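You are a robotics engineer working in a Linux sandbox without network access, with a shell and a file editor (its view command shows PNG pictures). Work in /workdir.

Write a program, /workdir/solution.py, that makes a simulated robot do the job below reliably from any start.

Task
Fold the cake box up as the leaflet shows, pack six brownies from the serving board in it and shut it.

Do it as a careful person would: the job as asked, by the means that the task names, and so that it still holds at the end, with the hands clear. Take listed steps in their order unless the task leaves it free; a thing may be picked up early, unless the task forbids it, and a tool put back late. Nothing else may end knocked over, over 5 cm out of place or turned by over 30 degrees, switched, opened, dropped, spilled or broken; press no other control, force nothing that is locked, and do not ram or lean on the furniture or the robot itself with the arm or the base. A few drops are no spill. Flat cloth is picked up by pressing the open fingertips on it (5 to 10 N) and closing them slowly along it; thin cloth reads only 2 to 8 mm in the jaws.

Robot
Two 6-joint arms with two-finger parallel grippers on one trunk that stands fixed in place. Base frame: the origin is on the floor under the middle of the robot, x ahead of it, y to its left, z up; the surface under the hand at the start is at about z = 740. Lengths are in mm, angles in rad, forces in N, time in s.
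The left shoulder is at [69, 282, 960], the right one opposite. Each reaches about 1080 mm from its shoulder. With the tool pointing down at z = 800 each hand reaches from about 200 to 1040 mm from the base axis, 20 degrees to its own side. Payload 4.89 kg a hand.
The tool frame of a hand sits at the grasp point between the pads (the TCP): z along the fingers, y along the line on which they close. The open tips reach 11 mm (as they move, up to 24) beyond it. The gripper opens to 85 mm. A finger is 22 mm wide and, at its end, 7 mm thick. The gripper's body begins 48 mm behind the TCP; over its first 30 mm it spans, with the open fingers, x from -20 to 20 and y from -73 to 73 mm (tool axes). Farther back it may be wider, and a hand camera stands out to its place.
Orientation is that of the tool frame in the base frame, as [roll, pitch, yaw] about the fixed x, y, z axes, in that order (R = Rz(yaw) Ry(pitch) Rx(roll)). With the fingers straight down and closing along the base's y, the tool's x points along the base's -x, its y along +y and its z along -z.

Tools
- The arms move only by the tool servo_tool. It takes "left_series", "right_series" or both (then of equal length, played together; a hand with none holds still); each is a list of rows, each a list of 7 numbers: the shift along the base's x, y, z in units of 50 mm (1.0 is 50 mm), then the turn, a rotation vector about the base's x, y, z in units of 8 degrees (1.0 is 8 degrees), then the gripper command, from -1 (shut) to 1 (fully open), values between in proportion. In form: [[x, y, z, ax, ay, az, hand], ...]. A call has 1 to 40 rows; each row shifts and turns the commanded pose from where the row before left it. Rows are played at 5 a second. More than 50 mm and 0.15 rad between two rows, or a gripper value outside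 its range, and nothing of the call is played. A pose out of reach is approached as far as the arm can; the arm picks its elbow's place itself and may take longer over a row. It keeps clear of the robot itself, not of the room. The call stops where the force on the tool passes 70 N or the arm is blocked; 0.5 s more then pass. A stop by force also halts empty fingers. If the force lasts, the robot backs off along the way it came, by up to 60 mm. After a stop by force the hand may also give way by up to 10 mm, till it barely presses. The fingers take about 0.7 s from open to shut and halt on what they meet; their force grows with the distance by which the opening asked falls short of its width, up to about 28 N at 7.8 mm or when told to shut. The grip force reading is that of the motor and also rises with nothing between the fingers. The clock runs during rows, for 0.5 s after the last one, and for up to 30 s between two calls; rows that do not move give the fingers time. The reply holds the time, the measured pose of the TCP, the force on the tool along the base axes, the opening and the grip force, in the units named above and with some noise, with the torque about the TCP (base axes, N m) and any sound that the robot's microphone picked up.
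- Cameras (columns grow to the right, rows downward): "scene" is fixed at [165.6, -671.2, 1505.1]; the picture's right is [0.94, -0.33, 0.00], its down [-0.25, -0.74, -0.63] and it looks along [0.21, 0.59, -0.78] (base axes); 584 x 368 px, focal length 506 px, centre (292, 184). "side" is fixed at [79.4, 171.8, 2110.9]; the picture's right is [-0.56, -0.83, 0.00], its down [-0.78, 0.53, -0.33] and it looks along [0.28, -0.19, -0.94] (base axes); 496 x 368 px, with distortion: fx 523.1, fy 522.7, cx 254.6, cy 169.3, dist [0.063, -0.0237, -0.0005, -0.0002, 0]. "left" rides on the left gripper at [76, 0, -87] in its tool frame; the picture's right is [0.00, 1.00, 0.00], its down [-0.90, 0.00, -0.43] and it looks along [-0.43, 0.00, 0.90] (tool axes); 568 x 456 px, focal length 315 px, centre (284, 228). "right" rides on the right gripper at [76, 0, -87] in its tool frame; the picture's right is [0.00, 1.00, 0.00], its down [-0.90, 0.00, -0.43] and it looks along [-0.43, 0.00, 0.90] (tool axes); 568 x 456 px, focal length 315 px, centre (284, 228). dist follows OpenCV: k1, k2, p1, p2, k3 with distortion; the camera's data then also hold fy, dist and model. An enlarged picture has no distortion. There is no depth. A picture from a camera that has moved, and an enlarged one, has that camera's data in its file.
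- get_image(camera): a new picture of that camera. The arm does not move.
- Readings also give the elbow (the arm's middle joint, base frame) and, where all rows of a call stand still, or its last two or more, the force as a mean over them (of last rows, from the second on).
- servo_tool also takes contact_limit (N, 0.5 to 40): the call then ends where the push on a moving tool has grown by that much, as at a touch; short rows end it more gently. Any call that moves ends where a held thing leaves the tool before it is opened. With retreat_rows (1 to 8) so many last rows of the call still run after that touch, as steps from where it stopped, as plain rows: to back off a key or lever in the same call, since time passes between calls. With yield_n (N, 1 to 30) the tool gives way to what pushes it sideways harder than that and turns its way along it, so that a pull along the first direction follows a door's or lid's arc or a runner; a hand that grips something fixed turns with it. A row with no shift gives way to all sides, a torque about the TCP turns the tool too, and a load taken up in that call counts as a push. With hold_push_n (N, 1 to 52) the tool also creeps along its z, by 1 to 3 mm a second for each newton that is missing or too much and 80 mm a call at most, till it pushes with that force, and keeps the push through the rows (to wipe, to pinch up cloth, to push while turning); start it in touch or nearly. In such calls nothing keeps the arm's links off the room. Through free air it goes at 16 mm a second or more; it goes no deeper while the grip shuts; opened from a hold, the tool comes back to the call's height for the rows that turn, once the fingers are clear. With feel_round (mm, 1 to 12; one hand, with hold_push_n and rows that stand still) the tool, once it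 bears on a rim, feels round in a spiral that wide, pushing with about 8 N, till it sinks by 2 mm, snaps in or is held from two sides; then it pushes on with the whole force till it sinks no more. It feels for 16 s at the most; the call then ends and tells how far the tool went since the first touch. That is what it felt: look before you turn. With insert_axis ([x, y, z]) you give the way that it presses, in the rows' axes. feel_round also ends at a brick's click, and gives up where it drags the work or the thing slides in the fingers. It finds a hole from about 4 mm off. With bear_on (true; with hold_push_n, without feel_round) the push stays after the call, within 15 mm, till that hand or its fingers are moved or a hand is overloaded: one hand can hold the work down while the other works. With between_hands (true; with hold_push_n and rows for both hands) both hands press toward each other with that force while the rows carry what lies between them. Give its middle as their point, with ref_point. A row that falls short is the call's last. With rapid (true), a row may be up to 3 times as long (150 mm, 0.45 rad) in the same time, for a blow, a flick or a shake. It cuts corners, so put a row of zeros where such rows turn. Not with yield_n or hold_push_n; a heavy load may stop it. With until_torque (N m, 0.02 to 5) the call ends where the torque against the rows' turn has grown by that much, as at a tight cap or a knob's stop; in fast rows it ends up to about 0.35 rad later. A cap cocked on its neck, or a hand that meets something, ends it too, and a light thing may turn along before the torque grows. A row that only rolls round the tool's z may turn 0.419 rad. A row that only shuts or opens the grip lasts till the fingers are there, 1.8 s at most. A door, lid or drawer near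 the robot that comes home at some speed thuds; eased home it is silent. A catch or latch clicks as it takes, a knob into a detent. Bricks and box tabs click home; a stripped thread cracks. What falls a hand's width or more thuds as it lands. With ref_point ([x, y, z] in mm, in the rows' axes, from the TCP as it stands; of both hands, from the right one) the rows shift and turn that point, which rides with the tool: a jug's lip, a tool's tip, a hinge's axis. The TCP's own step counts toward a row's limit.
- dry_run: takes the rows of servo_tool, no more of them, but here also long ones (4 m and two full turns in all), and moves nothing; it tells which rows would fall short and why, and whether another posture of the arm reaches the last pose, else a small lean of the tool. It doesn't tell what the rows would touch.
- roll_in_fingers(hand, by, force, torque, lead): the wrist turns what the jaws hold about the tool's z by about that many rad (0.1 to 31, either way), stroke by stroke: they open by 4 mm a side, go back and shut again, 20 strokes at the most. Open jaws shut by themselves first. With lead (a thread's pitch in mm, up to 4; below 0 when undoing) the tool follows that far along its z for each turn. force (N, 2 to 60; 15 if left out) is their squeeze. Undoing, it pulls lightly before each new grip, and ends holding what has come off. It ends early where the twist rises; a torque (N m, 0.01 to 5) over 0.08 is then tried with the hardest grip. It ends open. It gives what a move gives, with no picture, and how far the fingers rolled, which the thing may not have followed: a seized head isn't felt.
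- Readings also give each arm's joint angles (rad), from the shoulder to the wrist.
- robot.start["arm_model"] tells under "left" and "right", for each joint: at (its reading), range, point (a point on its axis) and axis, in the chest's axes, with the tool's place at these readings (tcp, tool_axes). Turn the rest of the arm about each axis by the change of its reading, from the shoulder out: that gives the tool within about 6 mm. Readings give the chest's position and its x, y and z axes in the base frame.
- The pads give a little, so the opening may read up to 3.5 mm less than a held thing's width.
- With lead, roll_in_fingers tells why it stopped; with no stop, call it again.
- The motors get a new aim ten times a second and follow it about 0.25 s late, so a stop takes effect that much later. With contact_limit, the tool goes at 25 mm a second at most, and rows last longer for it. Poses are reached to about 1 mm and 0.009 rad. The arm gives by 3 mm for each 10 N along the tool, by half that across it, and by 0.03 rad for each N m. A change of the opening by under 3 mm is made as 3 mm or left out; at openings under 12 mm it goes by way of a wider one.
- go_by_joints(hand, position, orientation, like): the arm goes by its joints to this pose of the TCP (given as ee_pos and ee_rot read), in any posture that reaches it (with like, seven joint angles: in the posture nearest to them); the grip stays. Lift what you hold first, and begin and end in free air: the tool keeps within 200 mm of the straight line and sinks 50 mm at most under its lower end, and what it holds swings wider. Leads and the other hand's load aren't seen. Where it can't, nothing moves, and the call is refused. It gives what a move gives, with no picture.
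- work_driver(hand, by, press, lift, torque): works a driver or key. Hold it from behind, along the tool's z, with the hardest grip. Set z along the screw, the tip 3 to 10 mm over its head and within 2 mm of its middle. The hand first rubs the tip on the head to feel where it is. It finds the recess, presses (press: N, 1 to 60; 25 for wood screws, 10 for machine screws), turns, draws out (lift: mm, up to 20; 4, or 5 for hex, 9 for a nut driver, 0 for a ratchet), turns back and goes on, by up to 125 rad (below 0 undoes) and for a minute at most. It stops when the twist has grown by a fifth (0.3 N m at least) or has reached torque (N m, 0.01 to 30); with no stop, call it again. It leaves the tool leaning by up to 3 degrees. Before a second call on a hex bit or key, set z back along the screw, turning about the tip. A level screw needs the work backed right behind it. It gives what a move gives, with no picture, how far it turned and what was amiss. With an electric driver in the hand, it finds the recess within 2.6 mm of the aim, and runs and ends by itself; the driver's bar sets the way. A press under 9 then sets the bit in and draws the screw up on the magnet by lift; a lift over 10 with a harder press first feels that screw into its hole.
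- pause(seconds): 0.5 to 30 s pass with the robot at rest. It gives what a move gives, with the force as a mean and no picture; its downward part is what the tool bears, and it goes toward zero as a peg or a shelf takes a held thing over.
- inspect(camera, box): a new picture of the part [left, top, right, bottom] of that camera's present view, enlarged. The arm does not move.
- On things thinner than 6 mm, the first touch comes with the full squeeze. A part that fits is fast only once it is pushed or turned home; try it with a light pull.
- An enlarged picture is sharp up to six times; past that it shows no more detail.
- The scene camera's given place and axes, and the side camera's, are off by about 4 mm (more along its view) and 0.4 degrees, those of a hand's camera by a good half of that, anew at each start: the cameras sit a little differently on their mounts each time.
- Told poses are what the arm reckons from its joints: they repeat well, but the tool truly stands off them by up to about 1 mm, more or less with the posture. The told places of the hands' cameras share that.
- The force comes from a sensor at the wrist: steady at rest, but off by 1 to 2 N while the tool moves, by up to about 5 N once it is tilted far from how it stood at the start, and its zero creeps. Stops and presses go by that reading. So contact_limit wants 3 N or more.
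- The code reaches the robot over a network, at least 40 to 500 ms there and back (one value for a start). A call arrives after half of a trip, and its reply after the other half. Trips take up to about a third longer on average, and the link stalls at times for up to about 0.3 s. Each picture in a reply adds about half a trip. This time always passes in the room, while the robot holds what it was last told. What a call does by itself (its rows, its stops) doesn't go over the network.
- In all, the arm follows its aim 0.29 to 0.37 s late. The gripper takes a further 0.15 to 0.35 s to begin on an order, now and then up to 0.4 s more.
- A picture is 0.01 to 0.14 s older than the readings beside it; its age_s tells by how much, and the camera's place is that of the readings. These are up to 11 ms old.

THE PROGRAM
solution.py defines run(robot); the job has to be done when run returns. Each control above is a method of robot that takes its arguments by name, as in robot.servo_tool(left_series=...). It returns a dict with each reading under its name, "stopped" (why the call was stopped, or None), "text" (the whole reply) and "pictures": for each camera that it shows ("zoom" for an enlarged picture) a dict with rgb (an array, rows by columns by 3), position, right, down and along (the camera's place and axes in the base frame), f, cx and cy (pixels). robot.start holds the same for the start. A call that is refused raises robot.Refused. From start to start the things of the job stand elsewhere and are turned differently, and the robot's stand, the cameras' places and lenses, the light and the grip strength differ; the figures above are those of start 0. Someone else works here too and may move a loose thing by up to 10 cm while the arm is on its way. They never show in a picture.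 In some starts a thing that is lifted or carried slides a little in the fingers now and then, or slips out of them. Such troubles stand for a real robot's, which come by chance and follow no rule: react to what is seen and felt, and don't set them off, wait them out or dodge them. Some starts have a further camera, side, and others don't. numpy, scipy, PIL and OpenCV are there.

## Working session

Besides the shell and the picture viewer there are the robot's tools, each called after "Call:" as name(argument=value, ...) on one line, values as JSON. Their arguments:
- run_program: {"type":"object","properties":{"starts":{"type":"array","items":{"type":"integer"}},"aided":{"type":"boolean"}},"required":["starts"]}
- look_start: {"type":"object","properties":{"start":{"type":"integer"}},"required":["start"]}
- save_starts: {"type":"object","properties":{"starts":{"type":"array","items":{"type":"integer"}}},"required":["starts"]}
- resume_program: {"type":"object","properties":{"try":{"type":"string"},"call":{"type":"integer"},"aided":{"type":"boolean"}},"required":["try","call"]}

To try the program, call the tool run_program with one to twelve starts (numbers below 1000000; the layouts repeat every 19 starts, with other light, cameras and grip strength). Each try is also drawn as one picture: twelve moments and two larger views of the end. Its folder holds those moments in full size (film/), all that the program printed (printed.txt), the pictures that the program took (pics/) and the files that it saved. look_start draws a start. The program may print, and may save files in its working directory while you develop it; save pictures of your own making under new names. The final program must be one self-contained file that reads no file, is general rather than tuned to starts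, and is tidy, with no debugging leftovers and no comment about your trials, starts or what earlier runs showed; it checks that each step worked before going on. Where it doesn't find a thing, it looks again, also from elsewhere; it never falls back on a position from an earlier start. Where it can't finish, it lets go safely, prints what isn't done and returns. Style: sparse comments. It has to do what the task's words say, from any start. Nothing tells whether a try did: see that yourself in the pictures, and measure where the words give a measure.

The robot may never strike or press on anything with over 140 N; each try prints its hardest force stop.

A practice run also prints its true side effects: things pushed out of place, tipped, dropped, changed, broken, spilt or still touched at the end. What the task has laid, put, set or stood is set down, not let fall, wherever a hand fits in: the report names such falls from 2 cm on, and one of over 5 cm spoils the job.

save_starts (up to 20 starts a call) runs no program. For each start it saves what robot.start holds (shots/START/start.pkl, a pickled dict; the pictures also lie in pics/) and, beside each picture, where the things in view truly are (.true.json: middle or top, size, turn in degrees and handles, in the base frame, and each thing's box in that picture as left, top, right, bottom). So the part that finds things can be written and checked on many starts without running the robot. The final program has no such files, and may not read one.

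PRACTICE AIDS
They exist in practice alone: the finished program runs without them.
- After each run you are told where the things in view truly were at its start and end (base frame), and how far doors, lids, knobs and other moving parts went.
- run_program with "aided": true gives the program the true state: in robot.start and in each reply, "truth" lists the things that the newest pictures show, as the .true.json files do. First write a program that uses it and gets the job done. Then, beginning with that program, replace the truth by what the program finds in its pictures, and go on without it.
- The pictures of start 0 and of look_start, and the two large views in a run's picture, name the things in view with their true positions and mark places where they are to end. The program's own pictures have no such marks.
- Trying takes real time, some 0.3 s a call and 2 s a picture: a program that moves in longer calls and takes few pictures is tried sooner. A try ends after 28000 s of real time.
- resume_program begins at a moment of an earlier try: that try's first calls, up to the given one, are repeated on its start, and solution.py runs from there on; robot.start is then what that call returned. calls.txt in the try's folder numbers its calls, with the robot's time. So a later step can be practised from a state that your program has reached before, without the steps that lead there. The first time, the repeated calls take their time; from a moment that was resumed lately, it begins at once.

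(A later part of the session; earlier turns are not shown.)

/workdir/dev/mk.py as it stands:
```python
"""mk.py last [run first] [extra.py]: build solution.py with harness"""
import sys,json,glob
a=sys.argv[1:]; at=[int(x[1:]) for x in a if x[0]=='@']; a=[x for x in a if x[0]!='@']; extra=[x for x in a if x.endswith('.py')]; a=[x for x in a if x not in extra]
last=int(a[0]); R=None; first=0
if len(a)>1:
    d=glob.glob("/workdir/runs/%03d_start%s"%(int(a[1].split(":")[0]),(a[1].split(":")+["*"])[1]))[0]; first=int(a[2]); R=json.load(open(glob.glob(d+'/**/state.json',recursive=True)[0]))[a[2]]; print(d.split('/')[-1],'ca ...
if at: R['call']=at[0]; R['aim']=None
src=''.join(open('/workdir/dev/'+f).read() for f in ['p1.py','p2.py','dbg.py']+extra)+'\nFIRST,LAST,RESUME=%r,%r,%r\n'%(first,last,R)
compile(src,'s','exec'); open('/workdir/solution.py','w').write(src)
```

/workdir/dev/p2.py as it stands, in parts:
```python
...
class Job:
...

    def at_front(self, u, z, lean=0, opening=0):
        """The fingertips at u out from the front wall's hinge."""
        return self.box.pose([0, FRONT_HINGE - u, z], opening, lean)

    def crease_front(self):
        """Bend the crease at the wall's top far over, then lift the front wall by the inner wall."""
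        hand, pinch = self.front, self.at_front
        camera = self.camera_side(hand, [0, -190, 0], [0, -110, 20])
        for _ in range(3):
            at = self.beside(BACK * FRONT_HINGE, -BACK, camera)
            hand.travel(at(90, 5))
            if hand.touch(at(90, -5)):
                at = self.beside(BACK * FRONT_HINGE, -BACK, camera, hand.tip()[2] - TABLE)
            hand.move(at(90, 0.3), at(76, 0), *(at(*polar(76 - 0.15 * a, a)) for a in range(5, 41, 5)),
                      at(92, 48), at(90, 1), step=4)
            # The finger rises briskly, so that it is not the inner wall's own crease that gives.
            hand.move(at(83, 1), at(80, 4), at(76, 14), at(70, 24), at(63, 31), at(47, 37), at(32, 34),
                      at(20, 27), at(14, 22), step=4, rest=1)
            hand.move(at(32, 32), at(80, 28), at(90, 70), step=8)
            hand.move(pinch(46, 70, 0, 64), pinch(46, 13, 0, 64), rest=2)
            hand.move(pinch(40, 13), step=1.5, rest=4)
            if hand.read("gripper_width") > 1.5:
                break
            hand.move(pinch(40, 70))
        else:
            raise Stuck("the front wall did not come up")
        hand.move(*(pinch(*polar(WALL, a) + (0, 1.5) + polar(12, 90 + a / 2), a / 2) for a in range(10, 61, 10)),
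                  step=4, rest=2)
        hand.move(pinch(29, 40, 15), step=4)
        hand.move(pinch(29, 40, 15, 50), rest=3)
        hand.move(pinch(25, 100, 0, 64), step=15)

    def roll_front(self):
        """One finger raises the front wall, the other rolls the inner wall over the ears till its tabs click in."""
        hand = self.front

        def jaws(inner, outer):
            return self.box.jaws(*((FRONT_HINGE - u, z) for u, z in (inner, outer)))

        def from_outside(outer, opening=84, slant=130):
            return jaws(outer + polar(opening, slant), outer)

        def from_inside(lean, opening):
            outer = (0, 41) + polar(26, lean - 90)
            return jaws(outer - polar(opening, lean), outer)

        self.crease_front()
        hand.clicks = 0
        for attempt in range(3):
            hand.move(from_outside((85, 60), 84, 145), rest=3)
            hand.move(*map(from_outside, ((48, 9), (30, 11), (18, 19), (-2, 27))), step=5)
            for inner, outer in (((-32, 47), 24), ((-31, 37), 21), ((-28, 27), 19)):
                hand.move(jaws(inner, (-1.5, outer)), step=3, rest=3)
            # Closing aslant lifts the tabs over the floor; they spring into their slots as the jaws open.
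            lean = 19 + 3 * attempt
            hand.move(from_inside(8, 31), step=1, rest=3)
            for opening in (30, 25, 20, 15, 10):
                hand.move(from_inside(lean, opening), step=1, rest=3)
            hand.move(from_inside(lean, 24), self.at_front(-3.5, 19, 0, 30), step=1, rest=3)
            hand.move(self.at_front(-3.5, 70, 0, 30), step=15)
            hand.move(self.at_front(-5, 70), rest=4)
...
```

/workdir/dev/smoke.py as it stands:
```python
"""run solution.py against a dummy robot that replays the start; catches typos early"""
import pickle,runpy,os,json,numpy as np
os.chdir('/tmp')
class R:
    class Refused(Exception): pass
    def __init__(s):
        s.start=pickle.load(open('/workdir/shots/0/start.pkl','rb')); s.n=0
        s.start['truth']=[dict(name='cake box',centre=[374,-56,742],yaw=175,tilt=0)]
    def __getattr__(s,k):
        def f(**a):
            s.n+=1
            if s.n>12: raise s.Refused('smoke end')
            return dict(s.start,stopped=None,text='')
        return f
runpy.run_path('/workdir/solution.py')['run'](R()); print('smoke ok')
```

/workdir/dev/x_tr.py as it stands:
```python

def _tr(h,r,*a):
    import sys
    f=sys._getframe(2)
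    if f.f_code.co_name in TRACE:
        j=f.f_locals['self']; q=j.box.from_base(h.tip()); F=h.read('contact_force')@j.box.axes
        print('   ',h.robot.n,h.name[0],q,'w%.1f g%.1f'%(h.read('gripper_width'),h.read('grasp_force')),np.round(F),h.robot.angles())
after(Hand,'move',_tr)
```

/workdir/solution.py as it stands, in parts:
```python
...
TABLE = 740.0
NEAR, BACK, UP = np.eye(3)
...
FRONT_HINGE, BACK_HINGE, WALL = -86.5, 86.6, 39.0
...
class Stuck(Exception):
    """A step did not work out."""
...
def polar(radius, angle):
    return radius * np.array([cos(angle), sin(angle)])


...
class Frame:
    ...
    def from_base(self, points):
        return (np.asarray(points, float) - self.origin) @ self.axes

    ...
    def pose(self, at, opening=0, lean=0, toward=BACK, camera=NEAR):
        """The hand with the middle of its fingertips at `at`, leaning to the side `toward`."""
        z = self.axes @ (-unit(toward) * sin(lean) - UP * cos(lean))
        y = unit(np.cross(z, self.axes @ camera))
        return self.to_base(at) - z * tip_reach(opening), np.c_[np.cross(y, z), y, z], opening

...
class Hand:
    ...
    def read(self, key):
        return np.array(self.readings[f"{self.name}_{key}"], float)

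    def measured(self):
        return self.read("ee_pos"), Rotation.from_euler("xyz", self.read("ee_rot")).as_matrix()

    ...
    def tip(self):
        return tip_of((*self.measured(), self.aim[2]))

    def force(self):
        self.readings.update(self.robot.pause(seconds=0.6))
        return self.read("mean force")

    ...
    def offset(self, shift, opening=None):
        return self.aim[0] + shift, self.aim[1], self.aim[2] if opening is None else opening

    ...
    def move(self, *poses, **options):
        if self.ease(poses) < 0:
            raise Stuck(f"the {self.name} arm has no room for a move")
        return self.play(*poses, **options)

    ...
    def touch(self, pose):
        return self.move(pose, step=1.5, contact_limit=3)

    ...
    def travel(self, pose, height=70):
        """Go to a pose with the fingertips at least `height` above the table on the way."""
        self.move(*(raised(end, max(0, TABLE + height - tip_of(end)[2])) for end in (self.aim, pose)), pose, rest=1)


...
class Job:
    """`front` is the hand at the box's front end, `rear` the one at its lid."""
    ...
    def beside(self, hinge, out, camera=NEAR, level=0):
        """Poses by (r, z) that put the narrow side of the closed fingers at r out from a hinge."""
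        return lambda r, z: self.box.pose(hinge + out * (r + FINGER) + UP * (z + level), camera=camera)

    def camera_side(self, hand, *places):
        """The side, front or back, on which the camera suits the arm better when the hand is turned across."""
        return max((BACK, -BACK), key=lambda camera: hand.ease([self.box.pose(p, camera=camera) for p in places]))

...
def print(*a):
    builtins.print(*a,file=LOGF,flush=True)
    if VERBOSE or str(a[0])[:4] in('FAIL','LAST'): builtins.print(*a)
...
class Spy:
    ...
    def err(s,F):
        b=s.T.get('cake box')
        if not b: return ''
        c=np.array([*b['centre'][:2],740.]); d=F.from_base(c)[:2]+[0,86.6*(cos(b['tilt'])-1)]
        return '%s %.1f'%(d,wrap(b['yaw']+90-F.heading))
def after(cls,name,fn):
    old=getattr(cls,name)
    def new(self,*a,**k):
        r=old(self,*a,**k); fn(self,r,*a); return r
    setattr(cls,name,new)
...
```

```bash
cd /workdir/dev; cat > x_exp.py <<'E'
TRACE=['roll_front','cf']
def cf(self):
    hand, pinch = self.front, self.at_front
    def jaws(inner, outer):
        return self.box.jaws(*((FRONT_HINGE - u, z) for u, z in (inner, outer)))
    def from_outside(outer, opening=84, slant=130):
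        return jaws(outer + polar(opening, slant), outer)
    camera = self.camera_side(hand, [0, -190, 0], [0, -110, 20])
    at = self.beside(BACK * FRONT_HINGE, -BACK, camera,-0.2)
    hand.move(at(83, 1), at(80, 4), at(76, 14), at(70, 24), at(66,28), step=4, rest=1)
    hand.move(at(90,26), at(95,70), step=8)
    hand.move(from_outside((100,60)),from_outside((98,8)), rest=2)
    for p in ((70,8),(56,8),(50,8),(46,9),(41,12),(36,14),(30,13),(26,11)):
        hand.move(from_outside(p), step=3, rest=2)
    hand.move(from_outside((50,24)), from_outside((70,70)), step=8)
    hand.move(pinch(46, 70, 0, 64), pinch(46, 13, 0, 64), rest=2)
    hand.move(pinch(40, 13), step=1.5, rest=4)
    hand.move(*(pinch(*polar(WALL, a) + (0, 1.5) + polar(12, 90 + a / 2), a / 2) for a in range(10, 61, 10)),
              step=4, rest=2)
    hand.move(pinch(29, 40, 15), step=4)
    hand.move(pinch(29, 40, 15, 50), rest=3)
    hand.move(pinch(25, 100, 0, 64), step=15)
Job.crease_front=cf
def _tr2(s): return ' '.join(w for w in _a(s).split() if w.split('=')[0] in('fw','inw','wtop','Lfe'))
_a=Spy.angles; Spy.angles=_tr2
E
python mk.py 3 68:25 3 @116 x_tr.py x_exp.py && sed -i 's/for attempt in range(3):/for attempt in range(1):/' ../solution.py && python smoke.py | tail -1
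```

```text
068_start25 call 112
smoke ok
```

Call:
resume_program(try="068_start25", call=116, aided=true)

```text
start 25: the program ran to its end; ended at 492 s after 35 calls; force stops 0; side effects: brownie box is still touched; picture: runs/077_start25/film.png
truly, at the start (base frame, mm): cake box middle [414.0, 48.0, 741.0], turned 153.0 degrees; brownie middle [651.0, 30.0, 759.0], turned -86.0 degrees; cake box inside top [413.0, 46.0, 743.0], turned 153.0 degrees; brownie middle [644.0, 102.0, 759.0], turned -91.0 degrees; brownie middle [649.0, -42.0, 759.0], turned -82.0 degrees; brownie middle [636.0, 173.0, 759.0], turned -84.0 degrees; brownie middle [656.0, -114.0, 759.0], turned -89.0 degrees; brownie middle [664.0, -186.0, 759.0], turned -85.0 degrees; cake box left front ear middle [552.0, 99.0, 741.0], turned to -0.0 degrees (shut 90.0, open 0.0); cake box inner wall middle [482.0, 183.0, 741.0], turned to 0.0 degrees (shut 90.0, open 0.0); snowman head middle [653.0, 413.0, 767.0], turned -90.0 degrees; cake box wall top middle [472.0, 163.0, 741.0], turned to 0.0 degrees (shut 90.0, open 0.0); cake box front wall middle [462.0, 143.0, 741.0], turned to -0.0 degrees (shut 90.0, open 0.0); fence panel middle [705.0, 438.0, 766.0], turned -90.0 degrees; fir tree middle [749.0, 438.0, 790.0], turned -90.0 degrees; serving board middle [652.0, -6.0, 744.0], turned -87.0 degrees
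truly, at the end (base frame, mm): cake box middle [458.0, -11.0, 741.0], turned -175.0 degrees; brownie middle [651.0, 30.0, 759.0], turned -86.0 degrees; cake box inside top [458.0, -13.0, 743.0], turned -175.0 degrees; brownie middle [644.0, 102.0, 759.0], turned -91.0 degrees; brownie middle [649.0, -42.0, 759.0], turned -82.0 degrees; brownie middle [636.0, 173.0, 759.0], turned -84.0 degrees; brownie middle [656.0, -114.0, 759.0], turned -89.0 degrees; brownie middle [664.0, -186.0, 759.0], turned -85.0 degrees; cake box back wall middle [466.0, -117.0, 742.0], turned to 0.6 degrees (shut 90.0, open 0.0); cake box right back ear middle [404.0, -101.0, 763.0], turned to 83.2 degrees (shut 90.0, open 0.0); cake box inner wall middle [450.0, 95.0, 793.0], turned to 66.7 degrees (shut 90.0, open 0.0); cake box left back ear middle [525.0, -93.0, 762.0], turned to 81.0 degrees (shut 90.0, open 0.0); cake box wall top middle [449.0, 103.0, 774.0], turned to 5.9 degrees (shut 90.0, open 0.0); cake box front wall middle [450.0, 88.0, 756.0], turned to 48.6 degrees (shut 90.0, open 0.0); cake box right side middle [375.0, -17.0, 761.0], turned to 84.6 degrees (shut 90.0, open 0.0); cake box left side middle [540.0, -4.0, 761.0], turned to 86.2 degrees (shut 90.0, open 0.0)
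truly, parts that move: cake box left front ear turns from 90 (shut) to 0 (open) degrees: -0 at the start, -36.1 to 157.8 on the way, 83.3 at the end; cake box inner wall turns from 90 (shut) to 0 (open) degrees: 0 at the start, 0 to 116.3 on the way, 66.7 at the end; cake box wall top turns from 90 (shut) to 0 (open) degrees: 0 at the start, 0 to 17 on the way, 5.9 at the end; cake box front wall turns from 90 (shut) to 0 (open) degrees: -0 at the start, -0.4 to 89.6 on the way, 48.6 at the end; cake box right front ear turns from 90 (shut) to 0 (open) degrees: 0 at the start, -28 to 157.8 on the way, 81.9 at the end; cake box left lid wing turns from 90 (shut) to 0 (open) degrees: 0 at the start, 0 to 0.1 on the way, 0.1 at the end; cake box lid flap turns from 90 (shut) to 0 (open) degrees: 0 at the start, 0 to 0 on the way, 0 at the end; cake box lid turns from 90 (shut) to 0 (open) degrees: 0 at the start, -0.4 to 0 on the way, -0.4 at the end
FAIL Stuck('the tabs did not click into their slots') call 151 fw=49 inw=67 wtop=6 [('roll_front', 839)]
```

```bash
cd /workdir; cat runs/077_start25/log.txt
```

```text
    118 l [  -0.9 -165.5   28.3] w0.0 g14.7 [ 2. -7.  3.] fw=4 inw=31 Lfe=82 wtop=17
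    119 l [  -0.3 -192.6   69. ] w0.0 g20.2 [ 0. -0. -0.] inw=13 wtop=5
    120 l [   0.3 -157.8   39.6] w84.8 g0.0 [0. 1. 1.] inw=13 Lfe=82 wtop=5
    121 l [   0.4 -130.2   39.2] w84.8 g0.2 [1. 1. 1.] fw=2 inw=13 Lfe=82 wtop=6
    122 l [   0.4 -116.4   39.4] w85.2 g1.3 [-0. -1. -1.] fw=6 inw=16 Lfe=82 wtop=8
    123 l [   0.3 -110.6   39.2] w85.2 g1.0 [ 0. -1. -2.] fw=7 inw=17 Lfe=82 wtop=9
    124 l [   0.1 -106.5   40.7] w85.2 g1.0 [ 0. -1. -1.] fw=9 inw=19 Lfe=82 wtop=10
    125 l [   0.2 -101.7   42.8] w85.2 g1.9 [-0. -4. -1.] fw=13 inw=17 Lfe=82 wtop=10
    126 l [  0.6 -97.3  44.9] w85.2 g1.1 [-1. -5. -1.] fw=19 inw=14 Lfe=82 wtop=9
    127 l [  0.3 -91.9  44.3] w85.2 g1.4 [ 1. -6. -1.] fw=23 inw=14 Lfe=82 wtop=9
    128 l [  0.8 -86.7  42.7] w85.2 g1.5 [ 0. -4.  0.] fw=26 inw=17 Lfe=82 wtop=10
    129 l [   0.2 -129.3  101.7] w84.8 g0.1 [ 0.  2. -0.] fw=7 inw=13 wtop=5
    130 l [  -0.2 -134.1   11.9] w65.2 g1.4 [ 1. -3.  1.] fw=2 inw=12 Lfe=82 wtop=4
    131 l [  -0.8 -140.8   19.6] w28.4 g25.2 [  4. -44.  27.] inw=32 Lfe=82 wtop=4
    132 l [  -0.4 -100.8   44.5] w2.8 g19.1 [-1. -4.  0.] fw=20 inw=96 Lfe=82 wtop=14
    133 l [  -0.4 -114.8   40. ] w2.8 g20.1 [ 1. -1.  2.] fw=6 inw=92 Lfe=82 wtop=12
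    134 l [   0.2 -114.7   39.7] w50.0 g0.1 [0. 0. 0.] fw=8 inw=53 Lfe=82 wtop=6
    135 l [  -0.3 -111.3  100.2] w64.0 g0.1 [ 1. -0.  1.] fw=8 inw=53 wtop=6
    136 l [  -0.7 -136.9   83.3] w84.0 g0.0 [-1.  1.  1.] fw=8 inw=53 wtop=6
    137 l [ -0.  -57.2  58.4] w85.2 g2.8 [ 1. -4. -1.] fw=80 inw=53 Lfe=88 wtop=6
    138 l [  0.1 -72.3  36.5] w42.8 g16.3 [  3. -10.   7.] fw=72 inw=89 Lfe=86 wtop=6
    139 l [  0.1 -73.1  29.8] w38.0 g13.7 [  1. -11.   7.] fw=69 inw=106 Lfe=86 wtop=6
    140 l [ -0.  -72.1  25. ] w34.4 g23.6 [ 2. -5.  8.] fw=73 inw=116 Lfe=88 wtop=5
    141 l [  0.7 -73.4  12.8] w33.2 g5.8 [ 1. -2.  2.] fw=86 inw=68 Lfe=89 wtop=7
    142 l [  0.5 -79.6  11.7] w33.2 g7.6 [-1. -2.  3.] fw=88 inw=76 Lfe=89 wtop=7
    143 l [  0.5 -81.1  12.9] w32.8 g13.6 [ 1. -1.  5.] fw=90 inw=73 Lfe=90 wtop=7
    144 l [  0.5 -83.6  12.6] w33.5 g13.2 [2. 0. 4.] fw=87 inw=72 Lfe=89 wtop=10
    145 l [  0.7 -85.4  13.9] w32.8 g11.9 [2. 2. 5.] fw=85 inw=70 Lfe=89 wtop=11
    146 l [  0.7 -87.7  15.3] w32.0 g10.7 [1. 3. 7.] fw=82 inw=69 Lfe=89 wtop=11
    147 l [  1.7 -81.7  19. ] w30.0 g1.2 [ 0. -1.  1.] fw=74 inw=63 Lfe=88 wtop=6
    148 l [  1.6 -81.5  69.2] w29.6 g0.2 [-0. -1. -0.] fw=53 inw=59 Lfe=84 wtop=5
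    149 l [  1.2 -79.7  69.9] w0.0 g20.1 [ 0. -1. -1.] fw=51 inw=67 Lfe=84 wtop=6
    150 l [  1.3 -79.5  29.3] w0.0 g20.5 [ 1. -0. -0.] fw=49 inw=67 Lfe=83 wtop=6
    151 l [  1.6 -79.7  89.2] w0.0 g19.8 [ 1. -0. -0.] fw=49 inw=67 wtop=6
FAIL Stuck('the tabs did not click into their slots') call 151 fw=49 inw=67 wtop=6 [('roll_front', 839)]
```

```bash
cd /workdir/dev; cat > x_exp.py <<'E'
TRACE=['roll_front','cf']
def cf(self):
    hand, pinch = self.front, self.at_front
    def jaws(inner, outer):
        return self.box.jaws(*((FRONT_HINGE - u, z) for u, z in (inner, outer)))
    def from_outside(outer, opening=84, slant=130):
        return jaws(outer + polar(opening, slant), outer)
    def on(a,lean,d=2.5,op=0): return pinch(*polar(WALL,a)+(0,1.5)+polar(d,90+lean),lean,op)
    hand.move(from_outside((30,20),40),from_outside((30,25),20), step=3, rest=2)
    hand.move(on(40,-50,-1,8), step=2, rest=2)
    hand.move(on(40,-50,-1), step=2, rest=4)
    for l in (-40,-30,-20,-10,0):
        hand.move(on(40,l,-1), step=2, rest=2)
    def M():
        F=hand.force()@self.box.axes; m=hand.read('moment')@self.box.axes*1000*self.box.side
        print('     F',F,'M',m,'tcp',self.box.from_base(hand.measured()[0]))
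    M()
    for a in (30,20,10,3):
        hand.move(on(a,0,0), step=3, rest=2); M()
    for l,d in ((10,1),(20,2),(30,3),(40,5)):
        hand.move(on(3,l,d), step=1, rest=2)
    hand.move(*(on(a,30,6) for a in range(10,61,10)), step=4, rest=2)
    hand.move(on(45,15,6), step=4)
    hand.move(hand.offset(0,50), rest=3)
    hand.move(pinch(25,100,0,64), step=15)
Job.crease_front=cf
def _tr2(s): return ' '.join(w for w in _a(s).split() if w.split('=')[0] in('fw','inw','wtop','Lfe'))
_a=Spy.angles; Spy.angles=_tr2
E
python mk.py 3 68:25 3 @127 x_tr.py x_exp.py && sed -i 's/for attempt in range(3):/for attempt in range(1):/' ../solution.py && python smoke.py | tail -1; grep -n "" ../runs/077_start25/calls.txt | sed -n '112,130p' | cut -c1-150
```

```text
068_start25 call 112
smoke ok
112:112 303.0 s get_image
113:113 307.2 s servo_tool
114:114 309.2 s servo_tool
115:115 318.0 s servo_tool
116:116 319.4 s servo_tool
117:117 320.4 s pause
118:118 323.9 s servo_tool
119:119 326.6 s servo_tool
120:120 331.0 s servo_tool
121:121 334.1 s servo_tool
122:122 336.3 s servo_tool
123:123 338.1 s servo_tool
124:124 339.6 s servo_tool
125:125 341.2 s servo_tool
126:126 342.7 s servo_tool
127:127 344.5 s servo_tool
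128:128 346.1 s servo_tool
129:129 349.0 s servo_tool
130:130 352.0 s servo_tool
```

Call:
resume_program(try="077_start25", call=127, aided=true)

```text
start 25: the program ran to its end; ended at 532 s after 42 calls; force stops 0; side effects: brownie box is still touched; picture: runs/078_start25/film.png
truly, at the start (base frame, mm): cake box middle [414.0, 48.0, 741.0], turned 153.0 degrees; brownie middle [651.0, 30.0, 759.0], turned -86.0 degrees; cake box inside top [413.0, 46.0, 743.0], turned 153.0 degrees; brownie middle [644.0, 102.0, 759.0], turned -91.0 degrees; brownie middle [649.0, -42.0, 759.0], turned -82.0 degrees; brownie middle [636.0, 173.0, 759.0], turned -84.0 degrees; brownie middle [656.0, -114.0, 759.0], turned -89.0 degrees; brownie middle [664.0, -186.0, 759.0], turned -85.0 degrees; cake box left front ear middle [552.0, 99.0, 741.0], turned to -0.0 degrees (shut 90.0, open 0.0); cake box inner wall middle [482.0, 183.0, 741.0], turned to 0.0 degrees (shut 90.0, open 0.0); snowman head middle [653.0, 413.0, 767.0], turned -90.0 degrees; cake box wall top middle [472.0, 163.0, 741.0], turned to 0.0 degrees (shut 90.0, open 0.0); cake box front wall middle [462.0, 143.0, 741.0], turned to -0.0 degrees (shut 90.0, open 0.0); fence panel middle [705.0, 438.0, 766.0], turned -90.0 degrees; fir tree middle [749.0, 438.0, 790.0], turned -90.0 degrees; serving board middle [652.0, -6.0, 744.0], turned -87.0 degrees
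truly, at the end (base frame, mm): cake box middle [457.0, -10.0, 741.0], turned -175.0 degrees; brownie middle [651.0, 30.0, 759.0], turned -86.0 degrees; cake box inside top [457.0, -11.0, 743.0], turned -175.0 degrees; brownie middle [644.0, 102.0, 759.0], turned -91.0 degrees; brownie middle [649.0, -42.0, 759.0], turned -82.0 degrees; brownie middle [636.0, 173.0, 759.0], turned -84.0 degrees; brownie middle [656.0, -114.0, 759.0], turned -89.0 degrees; brownie middle [664.0, -186.0, 759.0], turned -85.0 degrees; cake box back wall middle [466.0, -116.0, 742.0], turned to 0.6 degrees (shut 90.0, open 0.0); cake box inner wall middle [449.0, 85.0, 793.0], turned to 18.5 degrees (shut 90.0, open 0.0); cake box right back ear middle [403.0, -100.0, 762.0], turned to 83.2 degrees (shut 90.0, open 0.0); cake box left back ear middle [525.0, -91.0, 762.0], turned to 80.9 degrees (shut 90.0, open 0.0); cake box wall top middle [448.0, 99.0, 776.0], turned to 60.7 degrees (shut 90.0, open 0.0); cake box front wall middle [449.0, 88.0, 757.0], turned to 52.6 degrees (shut 90.0, open 0.0); cake box right side middle [374.0, -17.0, 761.0], turned to 85.5 degrees (shut 90.0, open 0.0); cake box left side middle [539.0, -3.0, 761.0], turned to 86.9 degrees (shut 90.0, open 0.0)
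truly, parts that move: cake box left front ear turns from 90 (shut) to 0 (open) degrees: -0 at the start, -0 to 116.4 on the way, 87.2 at the end; cake box inner wall turns from 90 (shut) to 0 (open) degrees: 0 at the start, 0 to 34.9 on the way, 18.5 at the end; cake box wall top turns from 90 (shut) to 0 (open) degrees: 0 at the start, -1.2 to 108.8 on the way, 60.7 at the end; cake box front wall turns from 90 (shut) to 0 (open) degrees: -0 at the start, -0 to 93.4 on the way, 52.6 at the end; cake box back wall turns from 90 (shut) to 0 (open) degrees: 0.5 at the start, 0.4 to 0.6 on the way, 0.6 at the end; cake box right back ear turns from 90 (shut) to 0 (open) degrees: 83.4 at the start, 83.2 to 83.4 on the way, 83.2 at the end; cake box left back ear turns from 90 (shut) to 0 (open) degrees: 81.1 at the start, 80.9 to 81.1 on the way, 80.9 at the end; cake box right side turns from 90 (shut) to 0 (open) degrees: 85.5 at the start, 83.7 to 85.5 on the way, 85.5 at the end
FAIL Stuck('the tabs did not click into their slots') call 169 fw=53 inw=18 wtop=61 [('roll_front', 839)]
```

```bash
cd /workdir; cat runs/078_start25/log.txt
```

```text
    129 l [  -0.5 -107.7   32.1] w20.4 g1.9 [-0.  1. -2.] fw=41 inw=13 Lfe=82 wtop=6
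    130 l [  -0.  -113.1   26.2] w6.4 g2.0 [-1.  0. -0.] fw=40 inw=6 Lfe=82 wtop=1
    131 l [   0.1 -113.6   25.2] w3.2 g20.4 [-0. -1.  0.] fw=41 inw=1 Lfe=82 wtop=-1
    132 l [   0.1 -112.9   26.3] w3.2 g20.1 [-1. -0.  1.] fw=43 inw=2 Lfe=82 wtop=5
    133 l [   0.2 -113.    26.5] w3.6 g20.2 [-0.  1. -0.] fw=44 inw=4 Lfe=82 wtop=12
    134 l [   0.2 -113.1   26.7] w4.0 g20.7 [ 1.  3. -0.] fw=45 inw=8 Lfe=82 wtop=18
    135 l [   0.1 -113.3   27.1] w4.4 g21.9 [-0.  1.  1.] fw=46 inw=11 Lfe=82 wtop=26
    136 l [   0.2 -113.7   27.5] w4.4 g21.3 [ 0. -1.  2.] fw=45 inw=11 Lfe=82 wtop=36
     F [ 0.3 -0.3  2.1] M [184.2 165.4 140. ] tcp [   0.3 -113.9   51.2]
    138 l [   0.2 -117.6   23. ] w4.4 g21.3 [ 1. -1.  5.] fw=36 inw=10 Lfe=82 wtop=47
     F [ 0.8 -1.1  4.4] M [201.    3.5 -10. ] tcp [   0.2 -118.1   46.6]
    140 l [   0.1 -121.1   18.1] w4.0 g21.2 [ 2. -1.  6.] fw=26 inw=8 Lfe=82 wtop=57
     F [ 2.2 -1.3  6. ] M [244.1  40.   60. ] tcp [   0.1 -121.4   41.7]
    142 l [   0.1 -124.    10.6] w3.6 g21.6 [ 1. -6.  9.] fw=14 inw=7 Lfe=82 wtop=71
     F [ 1.3 -5.9  8.5] M [ 76.4 -46.4  20. ] tcp [   0.  -124.1   34.2]
    144 l [   0.1 -124.8    6.2] w3.2 g21.3 [ 2. -6.  8.] fw=6 inw=6 Lfe=82 wtop=79
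     F [ 2.1 -6.3  7.5] M [16.5 78.9 60. ] tcp [   0.1 -124.9   29.8]
    146 l [   0.2 -124.8    7. ] w2.8 g21.2 [ 4. -8.  7.] fw=7 inw=5 Lfe=82 wtop=89
    147 l [   0.  -124.6    7.9] w3.2 g20.3 [ 3. -9.  9.] fw=7 inw=6 Lfe=82 wtop=97
    148 l [  -0.  -124.2    9.1] w3.2 g20.0 [ 3. -8.  8.] fw=8 inw=9 Lfe=82 wtop=103
    149 l [  -0.  -123.7    9.6] w3.2 g19.7 [  4. -13.  11.] fw=9 inw=13 Lfe=82 wtop=109
    150 l [  -0.  -102.    39.1] w3.2 g20.2 [ 2. -2. -5.] fw=64 inw=8 Lfe=85 wtop=48
    151 l [  -0.5 -110.2   34.5] w3.2 g20.1 [ 3. -1. -2.] fw=51 inw=5 Lfe=82 wtop=49
    152 l [  -0.8 -109.9   38.3] w50.4 g0.0 [ 0.  0. -1.] fw=31 inw=10 Lfe=82 wtop=53
    153 l [   0.  -109.1  100.5] w64.3 g0.0 [ 0. -0.  0.] fw=31 inw=10 wtop=53
    154 l [  -1.2 -134.6   84.2] w84.0 g0.0 [ 1.  1. -0.] fw=31 inw=10 wtop=53
    155 l [ -0.6 -57.8  57.9] w85.6 g3.1 [  0. -10.  -5.] fw=91 inw=10 Lfe=98 wtop=53
    156 l [ -0.7 -69.1  37.1] w39.2 g3.4 [-0. -7.  4.] fw=93 inw=12 Lfe=115 wtop=63
    157 l [ -0.8 -69.7  35.4] w35.2 g3.9 [ 1. -9. 15.] fw=93 inw=26 Lfe=116 wtop=61
    158 l [ -0.7 -69.9  36.7] w31.6 g13.7 [ 8. -9. 35.] fw=93 inw=35 Lfe=116 wtop=58
    159 l [ -0.7 -72.9  17.6] w42.8 g8.3 [-0. -9. 12.] fw=92 inw=25 Lfe=114 wtop=71
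    160 l [ -0.8 -77.8  15.9] w42.8 g7.1 [ 1. -8. 12.] fw=92 inw=24 Lfe=114 wtop=72
    161 l [ -0.8 -79.3  15.9] w40.0 g6.0 [-0. -3. 11.] fw=92 inw=24 Lfe=113 wtop=73
    162 l [ -0.5 -80.5  15.6] w39.2 g4.5 [-1. -2.  7.] fw=91 inw=24 Lfe=92 wtop=76
    163 l [ -0.3 -83.8  15.6] w38.8 g3.7 [-1. -0.  4.] fw=87 inw=24 Lfe=89 wtop=82
    164 l [ -0.1 -86.2  16.3] w36.9 g3.4 [-1. -0.  4.] fw=84 inw=24 Lfe=89 wtop=84
    165 l [  0.3 -79.3  21.9] w35.2 g0.1 [-0. -1.  4.] fw=90 inw=19 Lfe=91 wtop=76
    166 l [  0.5 -79.5  70.8] w30.8 g0.0 [ 0. -0. -0.] fw=53 inw=19 Lfe=84 wtop=61
    167 l [  1.1 -77.8  70.6] w0.0 g18.8 [ 0.  0. -0.] fw=53 inw=19 Lfe=84 wtop=61
    168 l [  0.5 -76.9  42.5] w0.0 g19.4 [1. 2. 2.] fw=53 inw=30 Lfe=87 wtop=88
    169 l [  1.  -83.   88.8] w0.0 g18.4 [1. 1. 0.] fw=53 inw=18 wtop=61
FAIL Stuck('the tabs did not click into their slots') call 169 fw=53 inw=18 wtop=61 [('roll_front', 839)]
```

```bash
cd /workdir/dev; cp p2.py p2_075.py; python - <<'E'
s=open('p2.py').read()
a=s.index('    def at_front(self'); b=s.index('    def roll_front(self')
new='''    def at_front(self, u, z, lean=0, opening=0):
        """The fingertips at u out from the front wall's hinge."""
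        return self.box.pose([0, FRONT_HINGE - u, z], opening, lean)

    def astride(self, inner, outer):
        """The inner corners of the fingertips at two points (u, z)."""
        return self.box.jaws(*((FRONT_HINGE - u, z) for u, z in (inner, outer)))

    def from_outside(self, outer, opening=84, slant=130):
        return self.astride(outer + polar(opening, slant), outer)

    def crease_front(self):
        """Bend the crease at the wall's top far over, with the jaws as a splint on the crease next to it."""
        hand = self.front
        camera = self.camera_side(hand, [0, -190, 0], [0, -150, 30])

        def at_crease(wall, lean, off, opening=0):
            return self.at_front(*polar(WALL, wall) + (0, 1.5) + polar(off, 90 + lean), lean, opening)

        for _ in range(3):
            at = self.beside(BACK * FRONT_HINGE, -BACK, camera)
            hand.travel(at(90, 5))
            if hand.touch(at(90, -5)):
                at = self.beside(BACK * FRONT_HINGE, -BACK, camera, hand.tip()[2] - TABLE)
            hand.move(at(90, 0.3), at(76, 0), *(at(*polar(76 - 0.15 * a, a)) for a in range(5, 41, 5)),
                      at(92, 48), at(90, 1), step=4)
            hand.move(at(83, 1), at(80, 4), at(76, 14), at(70, 24), at(66, 28), step=4, rest=1)
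            hand.move(at(90, 26), at(95, 70), step=8)
            hand.move(self.from_outside((100, 60)), self.from_outside((98, 8)), rest=2)
            if not hand.move(*map(self.from_outside, ((50, 8), (41, 12), (32, 15))), step=4, contact_limit=12):
                hand.move(self.from_outside((30, 21), 40), self.from_outside((30, 25), 20), step=1.5, rest=2)
                hand.move(at_crease(40, -50, -1, 8), at_crease(40, -50, -1), step=1, rest=4)
                if hand.read("gripper_width") > 1.5:
                    break
            hand.move(self.from_outside((100, 30)), self.from_outside((100, 70)), step=8)
        else:
            raise Stuck("the front wall did not come up")
        hand.move(*(at_crease(40, lean, -1) for lean in range(-45, 1, 5)),
                  *(at_crease(wall, 0, 0) for wall in (30, 20, 10, 3)), step=3)
        hand.move(*(at_crease(3, lean, lean / 9) for lean in range(4, 41, 4)), rest=2)
        hand.move(*(at_crease(wall, 30, 6) for wall in range(10, 61, 10)), at_crease(45, 15, 6), step=4)
        hand.move(hand.offset(0, 50), rest=3)
        hand.move(self.at_front(25, 100, 0, 64), step=15)

'''
s=s[:a]+new+s[b:]
a=s.index('        def jaws(inner, outer):\n            return self.box.jaws(*((FRONT_HINGE'); b=s.index('        def from_inside(')
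s=s[:a]+s[b:]
s=s.replace("return jaws(outer - polar(opening, lean), outer)","return self.astride(outer - polar(opening, lean), outer)")
s=s.replace("hand.move(from_outside((85, 60), 84, 145), rest=3)","hand.move(self.from_outside((85, 60), 84, 145), rest=3)")
s=s.replace("map(from_outside,","map(self.from_outside,").replace("hand.move(jaws(inner, (-1.5, outer))","hand.move(self.astride(inner, (-1.5, outer))")
open('p2.py','w').write(s)
E
cat > x_exp.py <<'E'
TRACE=['roll_front','crease_front']
def _tr2(s):
    j=JOB[0]
    return ' '.join(w for w in _a(s).split() if w.split('=')[0] in('fw','inw','wtop','Lfe'))+'  | box '+s.err(j.box)+' pin '+str(j.box.from_base(j.rear.tip())[:2])
_a=Spy.angles; Spy.angles=_tr2
JOB=[]
after(Job,'__init__',lambda j,r,*a:JOB.append(j))
E
python mk.py 3 68:25 3 x_tr.py x_exp.py && sed -i 's/for attempt in range(3):/for attempt in range(1):/' ../solution.py && python smoke.py | tail -1
```

```text
068_start25 call 112
smoke ok
```

Call:
resume_program(try="068_start25", call=112, aided=true)

```text
start 25: the program ran to its end; ended at 411 s after 32 calls; force stops 0; side effects: brownie box is still touched; picture: runs/079_start25/film.png
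truly, at the start (base frame, mm): cake box middle [414.0, 48.0, 741.0], turned 153.0 degrees; brownie middle [651.0, 30.0, 759.0], turned -86.0 degrees; cake box inside top [413.0, 46.0, 743.0], turned 153.0 degrees; brownie middle [644.0, 102.0, 759.0], turned -91.0 degrees; brownie middle [649.0, -42.0, 759.0], turned -82.0 degrees; brownie middle [636.0, 173.0, 759.0], turned -84.0 degrees; brownie middle [656.0, -114.0, 759.0], turned -89.0 degrees; brownie middle [664.0, -186.0, 759.0], turned -85.0 degrees; cake box left front ear middle [552.0, 99.0, 741.0], turned to -0.0 degrees (shut 90.0, open 0.0); cake box inner wall middle [482.0, 183.0, 741.0], turned to 0.0 degrees (shut 90.0, open 0.0); snowman head middle [653.0, 413.0, 767.0], turned -90.0 degrees; cake box wall top middle [472.0, 163.0, 741.0], turned to 0.0 degrees (shut 90.0, open 0.0); cake box front wall middle [462.0, 143.0, 741.0], turned to -0.0 degrees (shut 90.0, open 0.0); fence panel middle [705.0, 438.0, 766.0], turned -90.0 degrees; fir tree middle [749.0, 438.0, 790.0], turned -90.0 degrees; serving board middle [652.0, -6.0, 744.0], turned -87.0 degrees
truly, at the end (base frame, mm): cake box middle [457.0, -8.0, 741.0], turned -175.0 degrees; brownie middle [651.0, 30.0, 759.0], turned -86.0 degrees; cake box inside top [457.0, -10.0, 743.0], turned -175.0 degrees; brownie middle [644.0, 102.0, 759.0], turned -91.0 degrees; brownie middle [649.0, -42.0, 759.0], turned -82.0 degrees; brownie middle [636.0, 173.0, 759.0], turned -84.0 degrees; brownie middle [656.0, -114.0, 759.0], turned -89.0 degrees; brownie middle [664.0, -186.0, 759.0], turned -85.0 degrees; cake box back wall middle [466.0, -114.0, 741.0], turned to 0.5 degrees (shut 90.0, open 0.0); cake box right back ear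 middle [404.0, -98.0, 762.0], turned to 83.3 degrees (shut 90.0, open 0.0); cake box left back ear middle [524.0, -89.0, 762.0], turned to 81.0 degrees (shut 90.0, open 0.0); cake box inner wall middle [450.0, 82.0, 781.0], turned to 72.2 degrees (shut 90.0, open 0.0); cake box wall top middle [448.0, 102.0, 776.0], turned to 49.1 degrees (shut 90.0, open 0.0); cake box front wall middle [449.0, 91.0, 757.0], turned to 51.9 degrees (shut 90.0, open 0.0); cake box right side middle [375.0, -15.0, 761.0], turned to 87.0 degrees (shut 90.0, open 0.0); cake box left side middle [539.0, -1.0, 761.0], turned to 87.0 degrees (shut 90.0, open 0.0)
truly, parts that move: cake box left front ear turns from 90 (shut) to 0 (open) degrees: -0 at the start, -36.1 to 157.8 on the way, 87 at the end; cake box inner wall turns from 90 (shut) to 0 (open) degrees: 0 at the start, 0 to 128.1 on the way, 72.2 at the end; cake box wall top turns from 90 (shut) to 0 (open) degrees: 0 at the start, -2.1 to 106.8 on the way, 49.1 at the end; cake box front wall turns from 90 (shut) to 0 (open) degrees: -0 at the start, -0 to 92.3 on the way, 51.9 at the end; cake box right front ear turns from 90 (shut) to 0 (open) degrees: 0 at the start, -28 to 157.8 on the way, 87 at the end; cake box left lid wing turns from 90 (shut) to 0 (open) degrees: 0 at the start, 0 to 0.1 on the way, 0.1 at the end; cake box lid flap turns from 90 (shut) to 0 (open) degrees: 0 at the start, 0 to 0 on the way, 0 at the end; cake box lid turns from 90 (shut) to 0 (open) degrees: 0 at the start, -0.4 to 0 on the way, -0.4 at the end
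FAIL Stuck('the tabs did not click into their slots') call 144 fw=52 inw=72 wtop=49  | box [-0.4 -0.6] 0.3 pin [ 0.2 48.5] [('roll_front', 845)]
```

```bash
cd /workdir; cat runs/079_start25/log.txt
```

```text
    117 l [   0.1 -185.8    0.8] w0.0 g20.3 [0. 0. 0.] inw=14  | box [-0.2  1.3] 0.3 pin [ 0.8 50.8]
    118 l [  -0.3 -163.6   28.1] w0.0 g14.8 [ 2. -7.  3.] fw=4 inw=38 Lfe=82 wtop=13  | box [-0.2  1.3] 0.3 pin [ 0.7 50.7]
    119 l [   0.5 -191.1   69.2] w0.0 g20.2 [ 0. -0. -1.] inw=16 wtop=2  | box [-0.2  1.3] 0.3 pin [ 0.7 50.7]
    120 l [   0.4 -156.1   39. ] w84.8 g0.1 [0. 1. 0.] inw=16 Lfe=82 wtop=2  | box [-0.2  1.3] 0.3 pin [ 0.6 50.6]
    121 l [  1.3 -91.7  46.1] w85.2 g1.5 [ 1. -5. -2.] fw=25 inw=17 Lfe=82 wtop=5  | box [-0.2  1.3] 0.3 pin [ 0.6 50.5]
    122 l [   0.9 -108.2   31.6] w20.8 g0.8 [-1.  1. -2.] fw=39 inw=17 Lfe=82 wtop=2  | box [-0.3  0.3] 0.3 pin [ 0.6 50.4]
    123 l [   1.2 -114.2   24.8] w3.2 g4.9 [-1. -1. -0.] fw=40 inw=4 Lfe=82 wtop=-2  | box [-0.3  0.3] 0.3 pin [ 0.4 50.1]
    124 l [   1.3 -124.7    6.1] w3.6 g21.4 [ 1. -7.  9.] fw=6 inw=8 Lfe=82 wtop=78  | box [-0.3  0.3] 0.3 pin [ 0.3 50.1]
    125 l [   1.5 -123.7    9.5] w3.6 g20.3 [  0. -12.  10.] fw=8 inw=16 Lfe=82 wtop=107  | box [-0.3  0.3] 0.3 pin [ 0.3 50.1]
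    126 l [   1.1 -111.2   33.6] w3.2 g20.0 [ 1. -1. -2.] fw=49 inw=8 Lfe=82 wtop=49  | box [-0.3  0.3] 0.3 pin [ 0.2 50.2]
    127 l [   0.7 -109.9   37.9] w50.4 g0.1 [ 1. -0. -1.] fw=28 inw=14 Lfe=82 wtop=51  | box [-0.3  0.3] 0.3 pin [ 0.2 50.1]
    128 l [   1.6 -109.4  100.2] w64.0 g0.0 [ 0. -0.  0.] fw=28 inw=14 wtop=51  | box [-0.3  0.3] 0.3 pin [ 0.2 50.1]
    129 l [   0.7 -134.9   83.5] w84.4 g0.2 [0. 1. 0.] fw=28 inw=14 wtop=51  | box [-0.3  0.3] 0.3 pin [ 0.2 50. ]
    130 l [  1.  -57.6  57.4] w85.2 g2.7 [-0. -6. -3.] fw=91 inw=14 Lfe=96 wtop=51  | box [-0.3  0.3] 0.3 pin [ 0.2 50. ]
    131 l [  0.7 -69.4  36.9] w38.8 g3.1 [ 2. -5.  6.] fw=92 inw=16 Lfe=106 wtop=62  | box [-0.2  1.3] 0.3 pin [ 0.1 50.3]
    132 l [  0.7 -70.1  33.5] w35.6 g4.2 [ 2. -8. 15.] fw=92 inw=35 Lfe=105 wtop=58  | box [-0.2  1.3] 0.3 pin [ 0.1 50.3]
    133 l [  0.7 -71.7  30.3] w30.0 g6.4 [  2. -11.  20.] fw=91 inw=71 Lfe=99 wtop=44  | box [-0.2  1.3] 0.3 pin [ 0.1 50.5]
    134 l [  1.9 -72.9  13.3] w36.9 g14.4 [-0. -2.  2.] fw=89 inw=88 Lfe=89 wtop=44  | box [-0.2  1.3] 0.3 pin [ 0.1 50.3]
    135 l [  2.1 -78.   11.4] w35.2 g13.6 [ 2. -2.  0.] fw=89 inw=97 Lfe=90 wtop=48  | box [-0.2  1.3] 0.3 pin [ 0.1 50.3]
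    136 l [  1.9 -80.4  11.2] w33.5 g19.6 [ 3. -0.  0.] fw=88 inw=110 Lfe=89 wtop=37  | box [-0.2  1.3] 0.3 pin [ 0.  50.2]
    137 l [  1.8 -81.   11. ] w32.8 g22.6 [ 1.  6. -1.] fw=88 inw=116 Lfe=89 wtop=31  | box [-0.3  0.3] 0.3 pin [ 0.  49.9]
    138 l [  1.9 -82.1  10.7] w32.5 g22.2 [ 0. 11. -3.] fw=88 inw=118 Lfe=89 wtop=29  | box [-0.4 -0.6] 0.3 pin [ 0.  49.2]
    139 l [  2.3 -84.3  11.5] w28.1 g20.8 [-1. 10. -4.] fw=90 inw=128 Lfe=90 wtop=28  | box [-0.5 -1.7] 0.3 pin [ 0.1 48. ]
    140 l [  2.8 -79.6  18.9] w31.2 g1.0 [1. 0. 0.] fw=86 inw=84 Lfe=89 wtop=62  | box [-0.4 -0.6] 0.3 pin [ 0.2 48.4]
    141 l [  2.3 -80.1  70.2] w30.8 g0.1 [ 0. -0.  0.] fw=52 inw=67 Lfe=84 wtop=52  | box [-0.4 -0.6] 0.3 pin [ 0.2 48.5]
    142 l [  2.7 -79.   70.1] w0.0 g20.4 [ 0. -0. -0.] fw=52 inw=67 Lfe=84 wtop=52  | box [-0.4 -0.6] 0.3 pin [ 0.2 48.5]
    143 l [  2.1 -77.6  40.9] w0.0 g14.6 [1. 0. 2.] fw=55 inw=76 Lfe=87 wtop=49  | box [-0.4 -0.6] 0.3 pin [ 0.2 48.6]
    144 l [  0.8 -83.   90. ] w0.0 g20.0 [ 1. -0.  0.] fw=52 inw=72 wtop=49  | box [-0.4 -0.6] 0.3 pin [ 0.2 48.5]
FAIL Stuck('the tabs did not click into their slots') call 144 fw=52 inw=72 wtop=49  | box [-0.4 -0.6] 0.3 pin [ 0.2 48.5] [('roll_front', 845)]
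```

```bash
cd /workdir/dev; python - <<'E'
s=open('p2.py').read()
s=s.replace("(18, 19), (-2, 27))), step=5)","(18, 19), (1, 27))), step=5)")
s=s.replace("""            for inner, outer in (((-32, 47), 24), ((-31, 37), 21), ((-28, 27), 19)):
                hand.move(self.astride(inner, (-1.5, outer)), step=3, rest=3)""","""            for inner, outer in (((-30, 47), (1.5, 24)), ((-29, 37), (1.5, 21)), ((-27, 27), (0, 19))):
                hand.move(self.astride(inner, outer), step=3, rest=3)""")
open('p2.py','w').write(s)
E
cat >> x_exp.py <<'E'
Job.crease_front=lambda s:None
E
sed -i "s/+'  | box '.*//" x_exp.py
python mk.py 3 68:25 3 @128 x_tr.py x_exp.py && sed -i 's/for attempt in range(3):/for attempt in range(1):/' ../solution.py && python smoke.py | tail -1
```

```text
068_start25 call 112
smoke ok
```

Call:
resume_program(try="079_start25", call=128, aided=true)

```text
start 25: the program ran to its end; ended at 415 s after 18 calls; force stops 0; side effects: none; picture: runs/080_start25/film.png
truly, at the start (base frame, mm): cake box middle [414.0, 48.0, 741.0], turned 153.0 degrees; brownie middle [651.0, 30.0, 759.0], turned -86.0 degrees; cake box inside top [413.0, 46.0, 743.0], turned 153.0 degrees; brownie middle [644.0, 102.0, 759.0], turned -91.0 degrees; brownie middle [649.0, -42.0, 759.0], turned -82.0 degrees; brownie middle [636.0, 173.0, 759.0], turned -84.0 degrees; brownie middle [656.0, -114.0, 759.0], turned -89.0 degrees; brownie middle [664.0, -186.0, 759.0], turned -85.0 degrees; cake box left front ear middle [552.0, 99.0, 741.0], turned to -0.0 degrees (shut 90.0, open 0.0); cake box inner wall middle [482.0, 183.0, 741.0], turned to 0.0 degrees (shut 90.0, open 0.0); snowman head middle [653.0, 413.0, 767.0], turned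 -90.0 degrees; cake box wall top middle [472.0, 163.0, 741.0], turned to 0.0 degrees (shut 90.0, open 0.0); cake box front wall middle [462.0, 143.0, 741.0], turned to -0.0 degrees (shut 90.0, open 0.0); fence panel middle [705.0, 438.0, 766.0], turned -90.0 degrees; fir tree middle [749.0, 438.0, 790.0], turned -90.0 degrees; serving board middle [652.0, -6.0, 744.0], turned -87.0 degrees
truly, at the end (base frame, mm): cake box middle [456.0, -9.0, 741.0], turned -175.0 degrees; brownie middle [651.0, 30.0, 759.0], turned -86.0 degrees; cake box inside top [456.0, -11.0, 743.0], turned -175.0 degrees; brownie middle [644.0, 102.0, 759.0], turned -91.0 degrees; brownie middle [649.0, -42.0, 759.0], turned -82.0 degrees; brownie middle [636.0, 173.0, 759.0], turned -84.0 degrees; brownie middle [656.0, -114.0, 759.0], turned -89.0 degrees; brownie middle [664.0, -186.0, 759.0], turned -85.0 degrees; cake box back wall middle [465.0, -115.0, 742.0], turned to 0.3 degrees (shut 90.0, open 0.0); cake box right back ear middle [404.0, -99.0, 761.0], turned to 83.3 degrees (shut 90.0, open 0.0); cake box left back ear middle [523.0, -90.0, 761.0], turned to 81.0 degrees (shut 90.0, open 0.0); cake box wall top middle [449.0, 74.0, 781.0], turned to 83.4 degrees (shut 90.0, open 0.0); cake box inner wall middle [449.0, 71.0, 762.0], turned to 95.5 degrees (shut 90.0, open 0.0); cake box front wall middle [449.0, 78.0, 761.0], turned to 89.3 degrees (shut 90.0, open 0.0); cake box right side middle [374.0, -16.0, 761.0], turned to 88.5 degrees (shut 90.0, open 0.0); cake box left side middle [538.0, -2.0, 761.0], turned to 88.5 degrees (shut 90.0, open 0.0)
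truly, parts that move: cake box left front ear turns from 90 (shut) to 0 (open) degrees: -0 at the start, -0 to 95.5 on the way, 89.5 at the end; cake box inner wall turns from 90 (shut) to 0 (open) degrees: 0 at the start, 0 to 104.2 on the way, 95.5 at the end; cake box wall top turns from 90 (shut) to 0 (open) degrees: 0 at the start, -2.1 to 106.8 on the way, 83.4 at the end; cake box front wall turns from 90 (shut) to 0 (open) degrees: -0 at the start, -0 to 90.6 on the way, 89.3 at the end; cake box back wall turns from 90 (shut) to 0 (open) degrees: 0.4 at the start, 0.3 to 0.6 on the way, 0.3 at the end; cake box right back ear turns from 90 (shut) to 0 (open) degrees: 83.4 at the start, 83.3 to 83.4 on the way, 83.3 at the end; cake box left back ear turns from 90 (shut) to 0 (open) degrees: 81.1 at the start, 81 to 81.1 on the way, 81 at the end; cake box right side turns from 90 (shut) to 0 (open) degrees: 85.5 at the start, 83.9 to 88.5 on the way, 88.5 at the end
LAST 3 the front wall call 146 t415 fw=89 inw=96 wtop=83
```

```bash
cd /workdir; cat runs/080_start25/log.txt
```

```text
    130 l [  -0.4 -137.2   84.2] w84.4 g0.2 [-0.  1.  1.] fw=28 inw=14 wtop=51
    131 l [  0.1 -61.5  58.4] w85.2 g2.1 [-1. -4. -2.] fw=82 inw=14 Lfe=88 wtop=51
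    132 l [  0.5 -72.7  35.6] w39.2 g0.5 [-1. -0.  2.] fw=86 inw=19 Lfe=93 wtop=68
  STOP 133 stopped in row 5 (left hand): the held thing left the tool; the commanded pose is now the measured one
    133 l [  0.4 -73.2  31.9] w33.2 g2.5 [-0. -0.  3.] fw=88 inw=28 Lfe=96 wtop=73
  STOP 134 stopped in row 6 (left hand): the held thing left the tool; the commanded pose is now the measured one
    134 l [  0.  -74.7  23.7] w29.1 g1.2 [-1.  2.  4.] fw=87 inw=28 Lfe=89 wtop=97
    135 l [ -0.7 -75.7  15.4] w30.8 g5.1 [ 1. -3.  7.] fw=89 inw=48 Lfe=90 wtop=98
    136 l [ -0.6 -79.5  14.7] w31.2 g5.4 [2. 1. 7.] fw=90 inw=57 Lfe=90 wtop=98
    137 l [ -0.6 -80.6  14.6] w29.1 g11.8 [2. 4. 6.] fw=90 inw=68 Lfe=90 wtop=90
    138 l [ -0.8 -83.4  15.5] w22.4 g7.1 [1. 2. 6.] fw=91 inw=96 Lfe=90 wtop=72
    139 l [ -0.8 -86.8  15.4] w17.2 g4.9 [-1.  2.  3.] fw=90 inw=102 Lfe=90 wtop=79
    140 l [ -0.7 -86.7  15.3] w15.9 g24.9 [-1.  7.  2.] fw=91 inw=104 Lfe=90 wtop=76
   141 heard: click, click
    141 l [  0.1 -82.6  19. ] w28.8 g0.0 [0. 0. 0.] fw=89 inw=98 Lfe=90 wtop=81
    142 l [  0.4 -83.   71. ] w28.8 g0.0 [ 1. -1. -1.] fw=89 inw=98 Lfe=90 wtop=81
    143 l [ -0.3 -81.5  70.3] w0.0 g20.5 [ 0. -1. -1.] fw=89 inw=98 Lfe=90 wtop=81
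    144 l [ -0.4 -81.5  42.1] w0.0 g15.4 [1. 0. 1.] fw=89 inw=96 Lfe=90 wtop=83
    145 l [  0.7 -81.   89.6] w0.0 g20.3 [0. 1. 0.] fw=89 inw=96 wtop=83
LAST 3 the front wall call 146 t415 fw=89 inw=96 wtop=83
```

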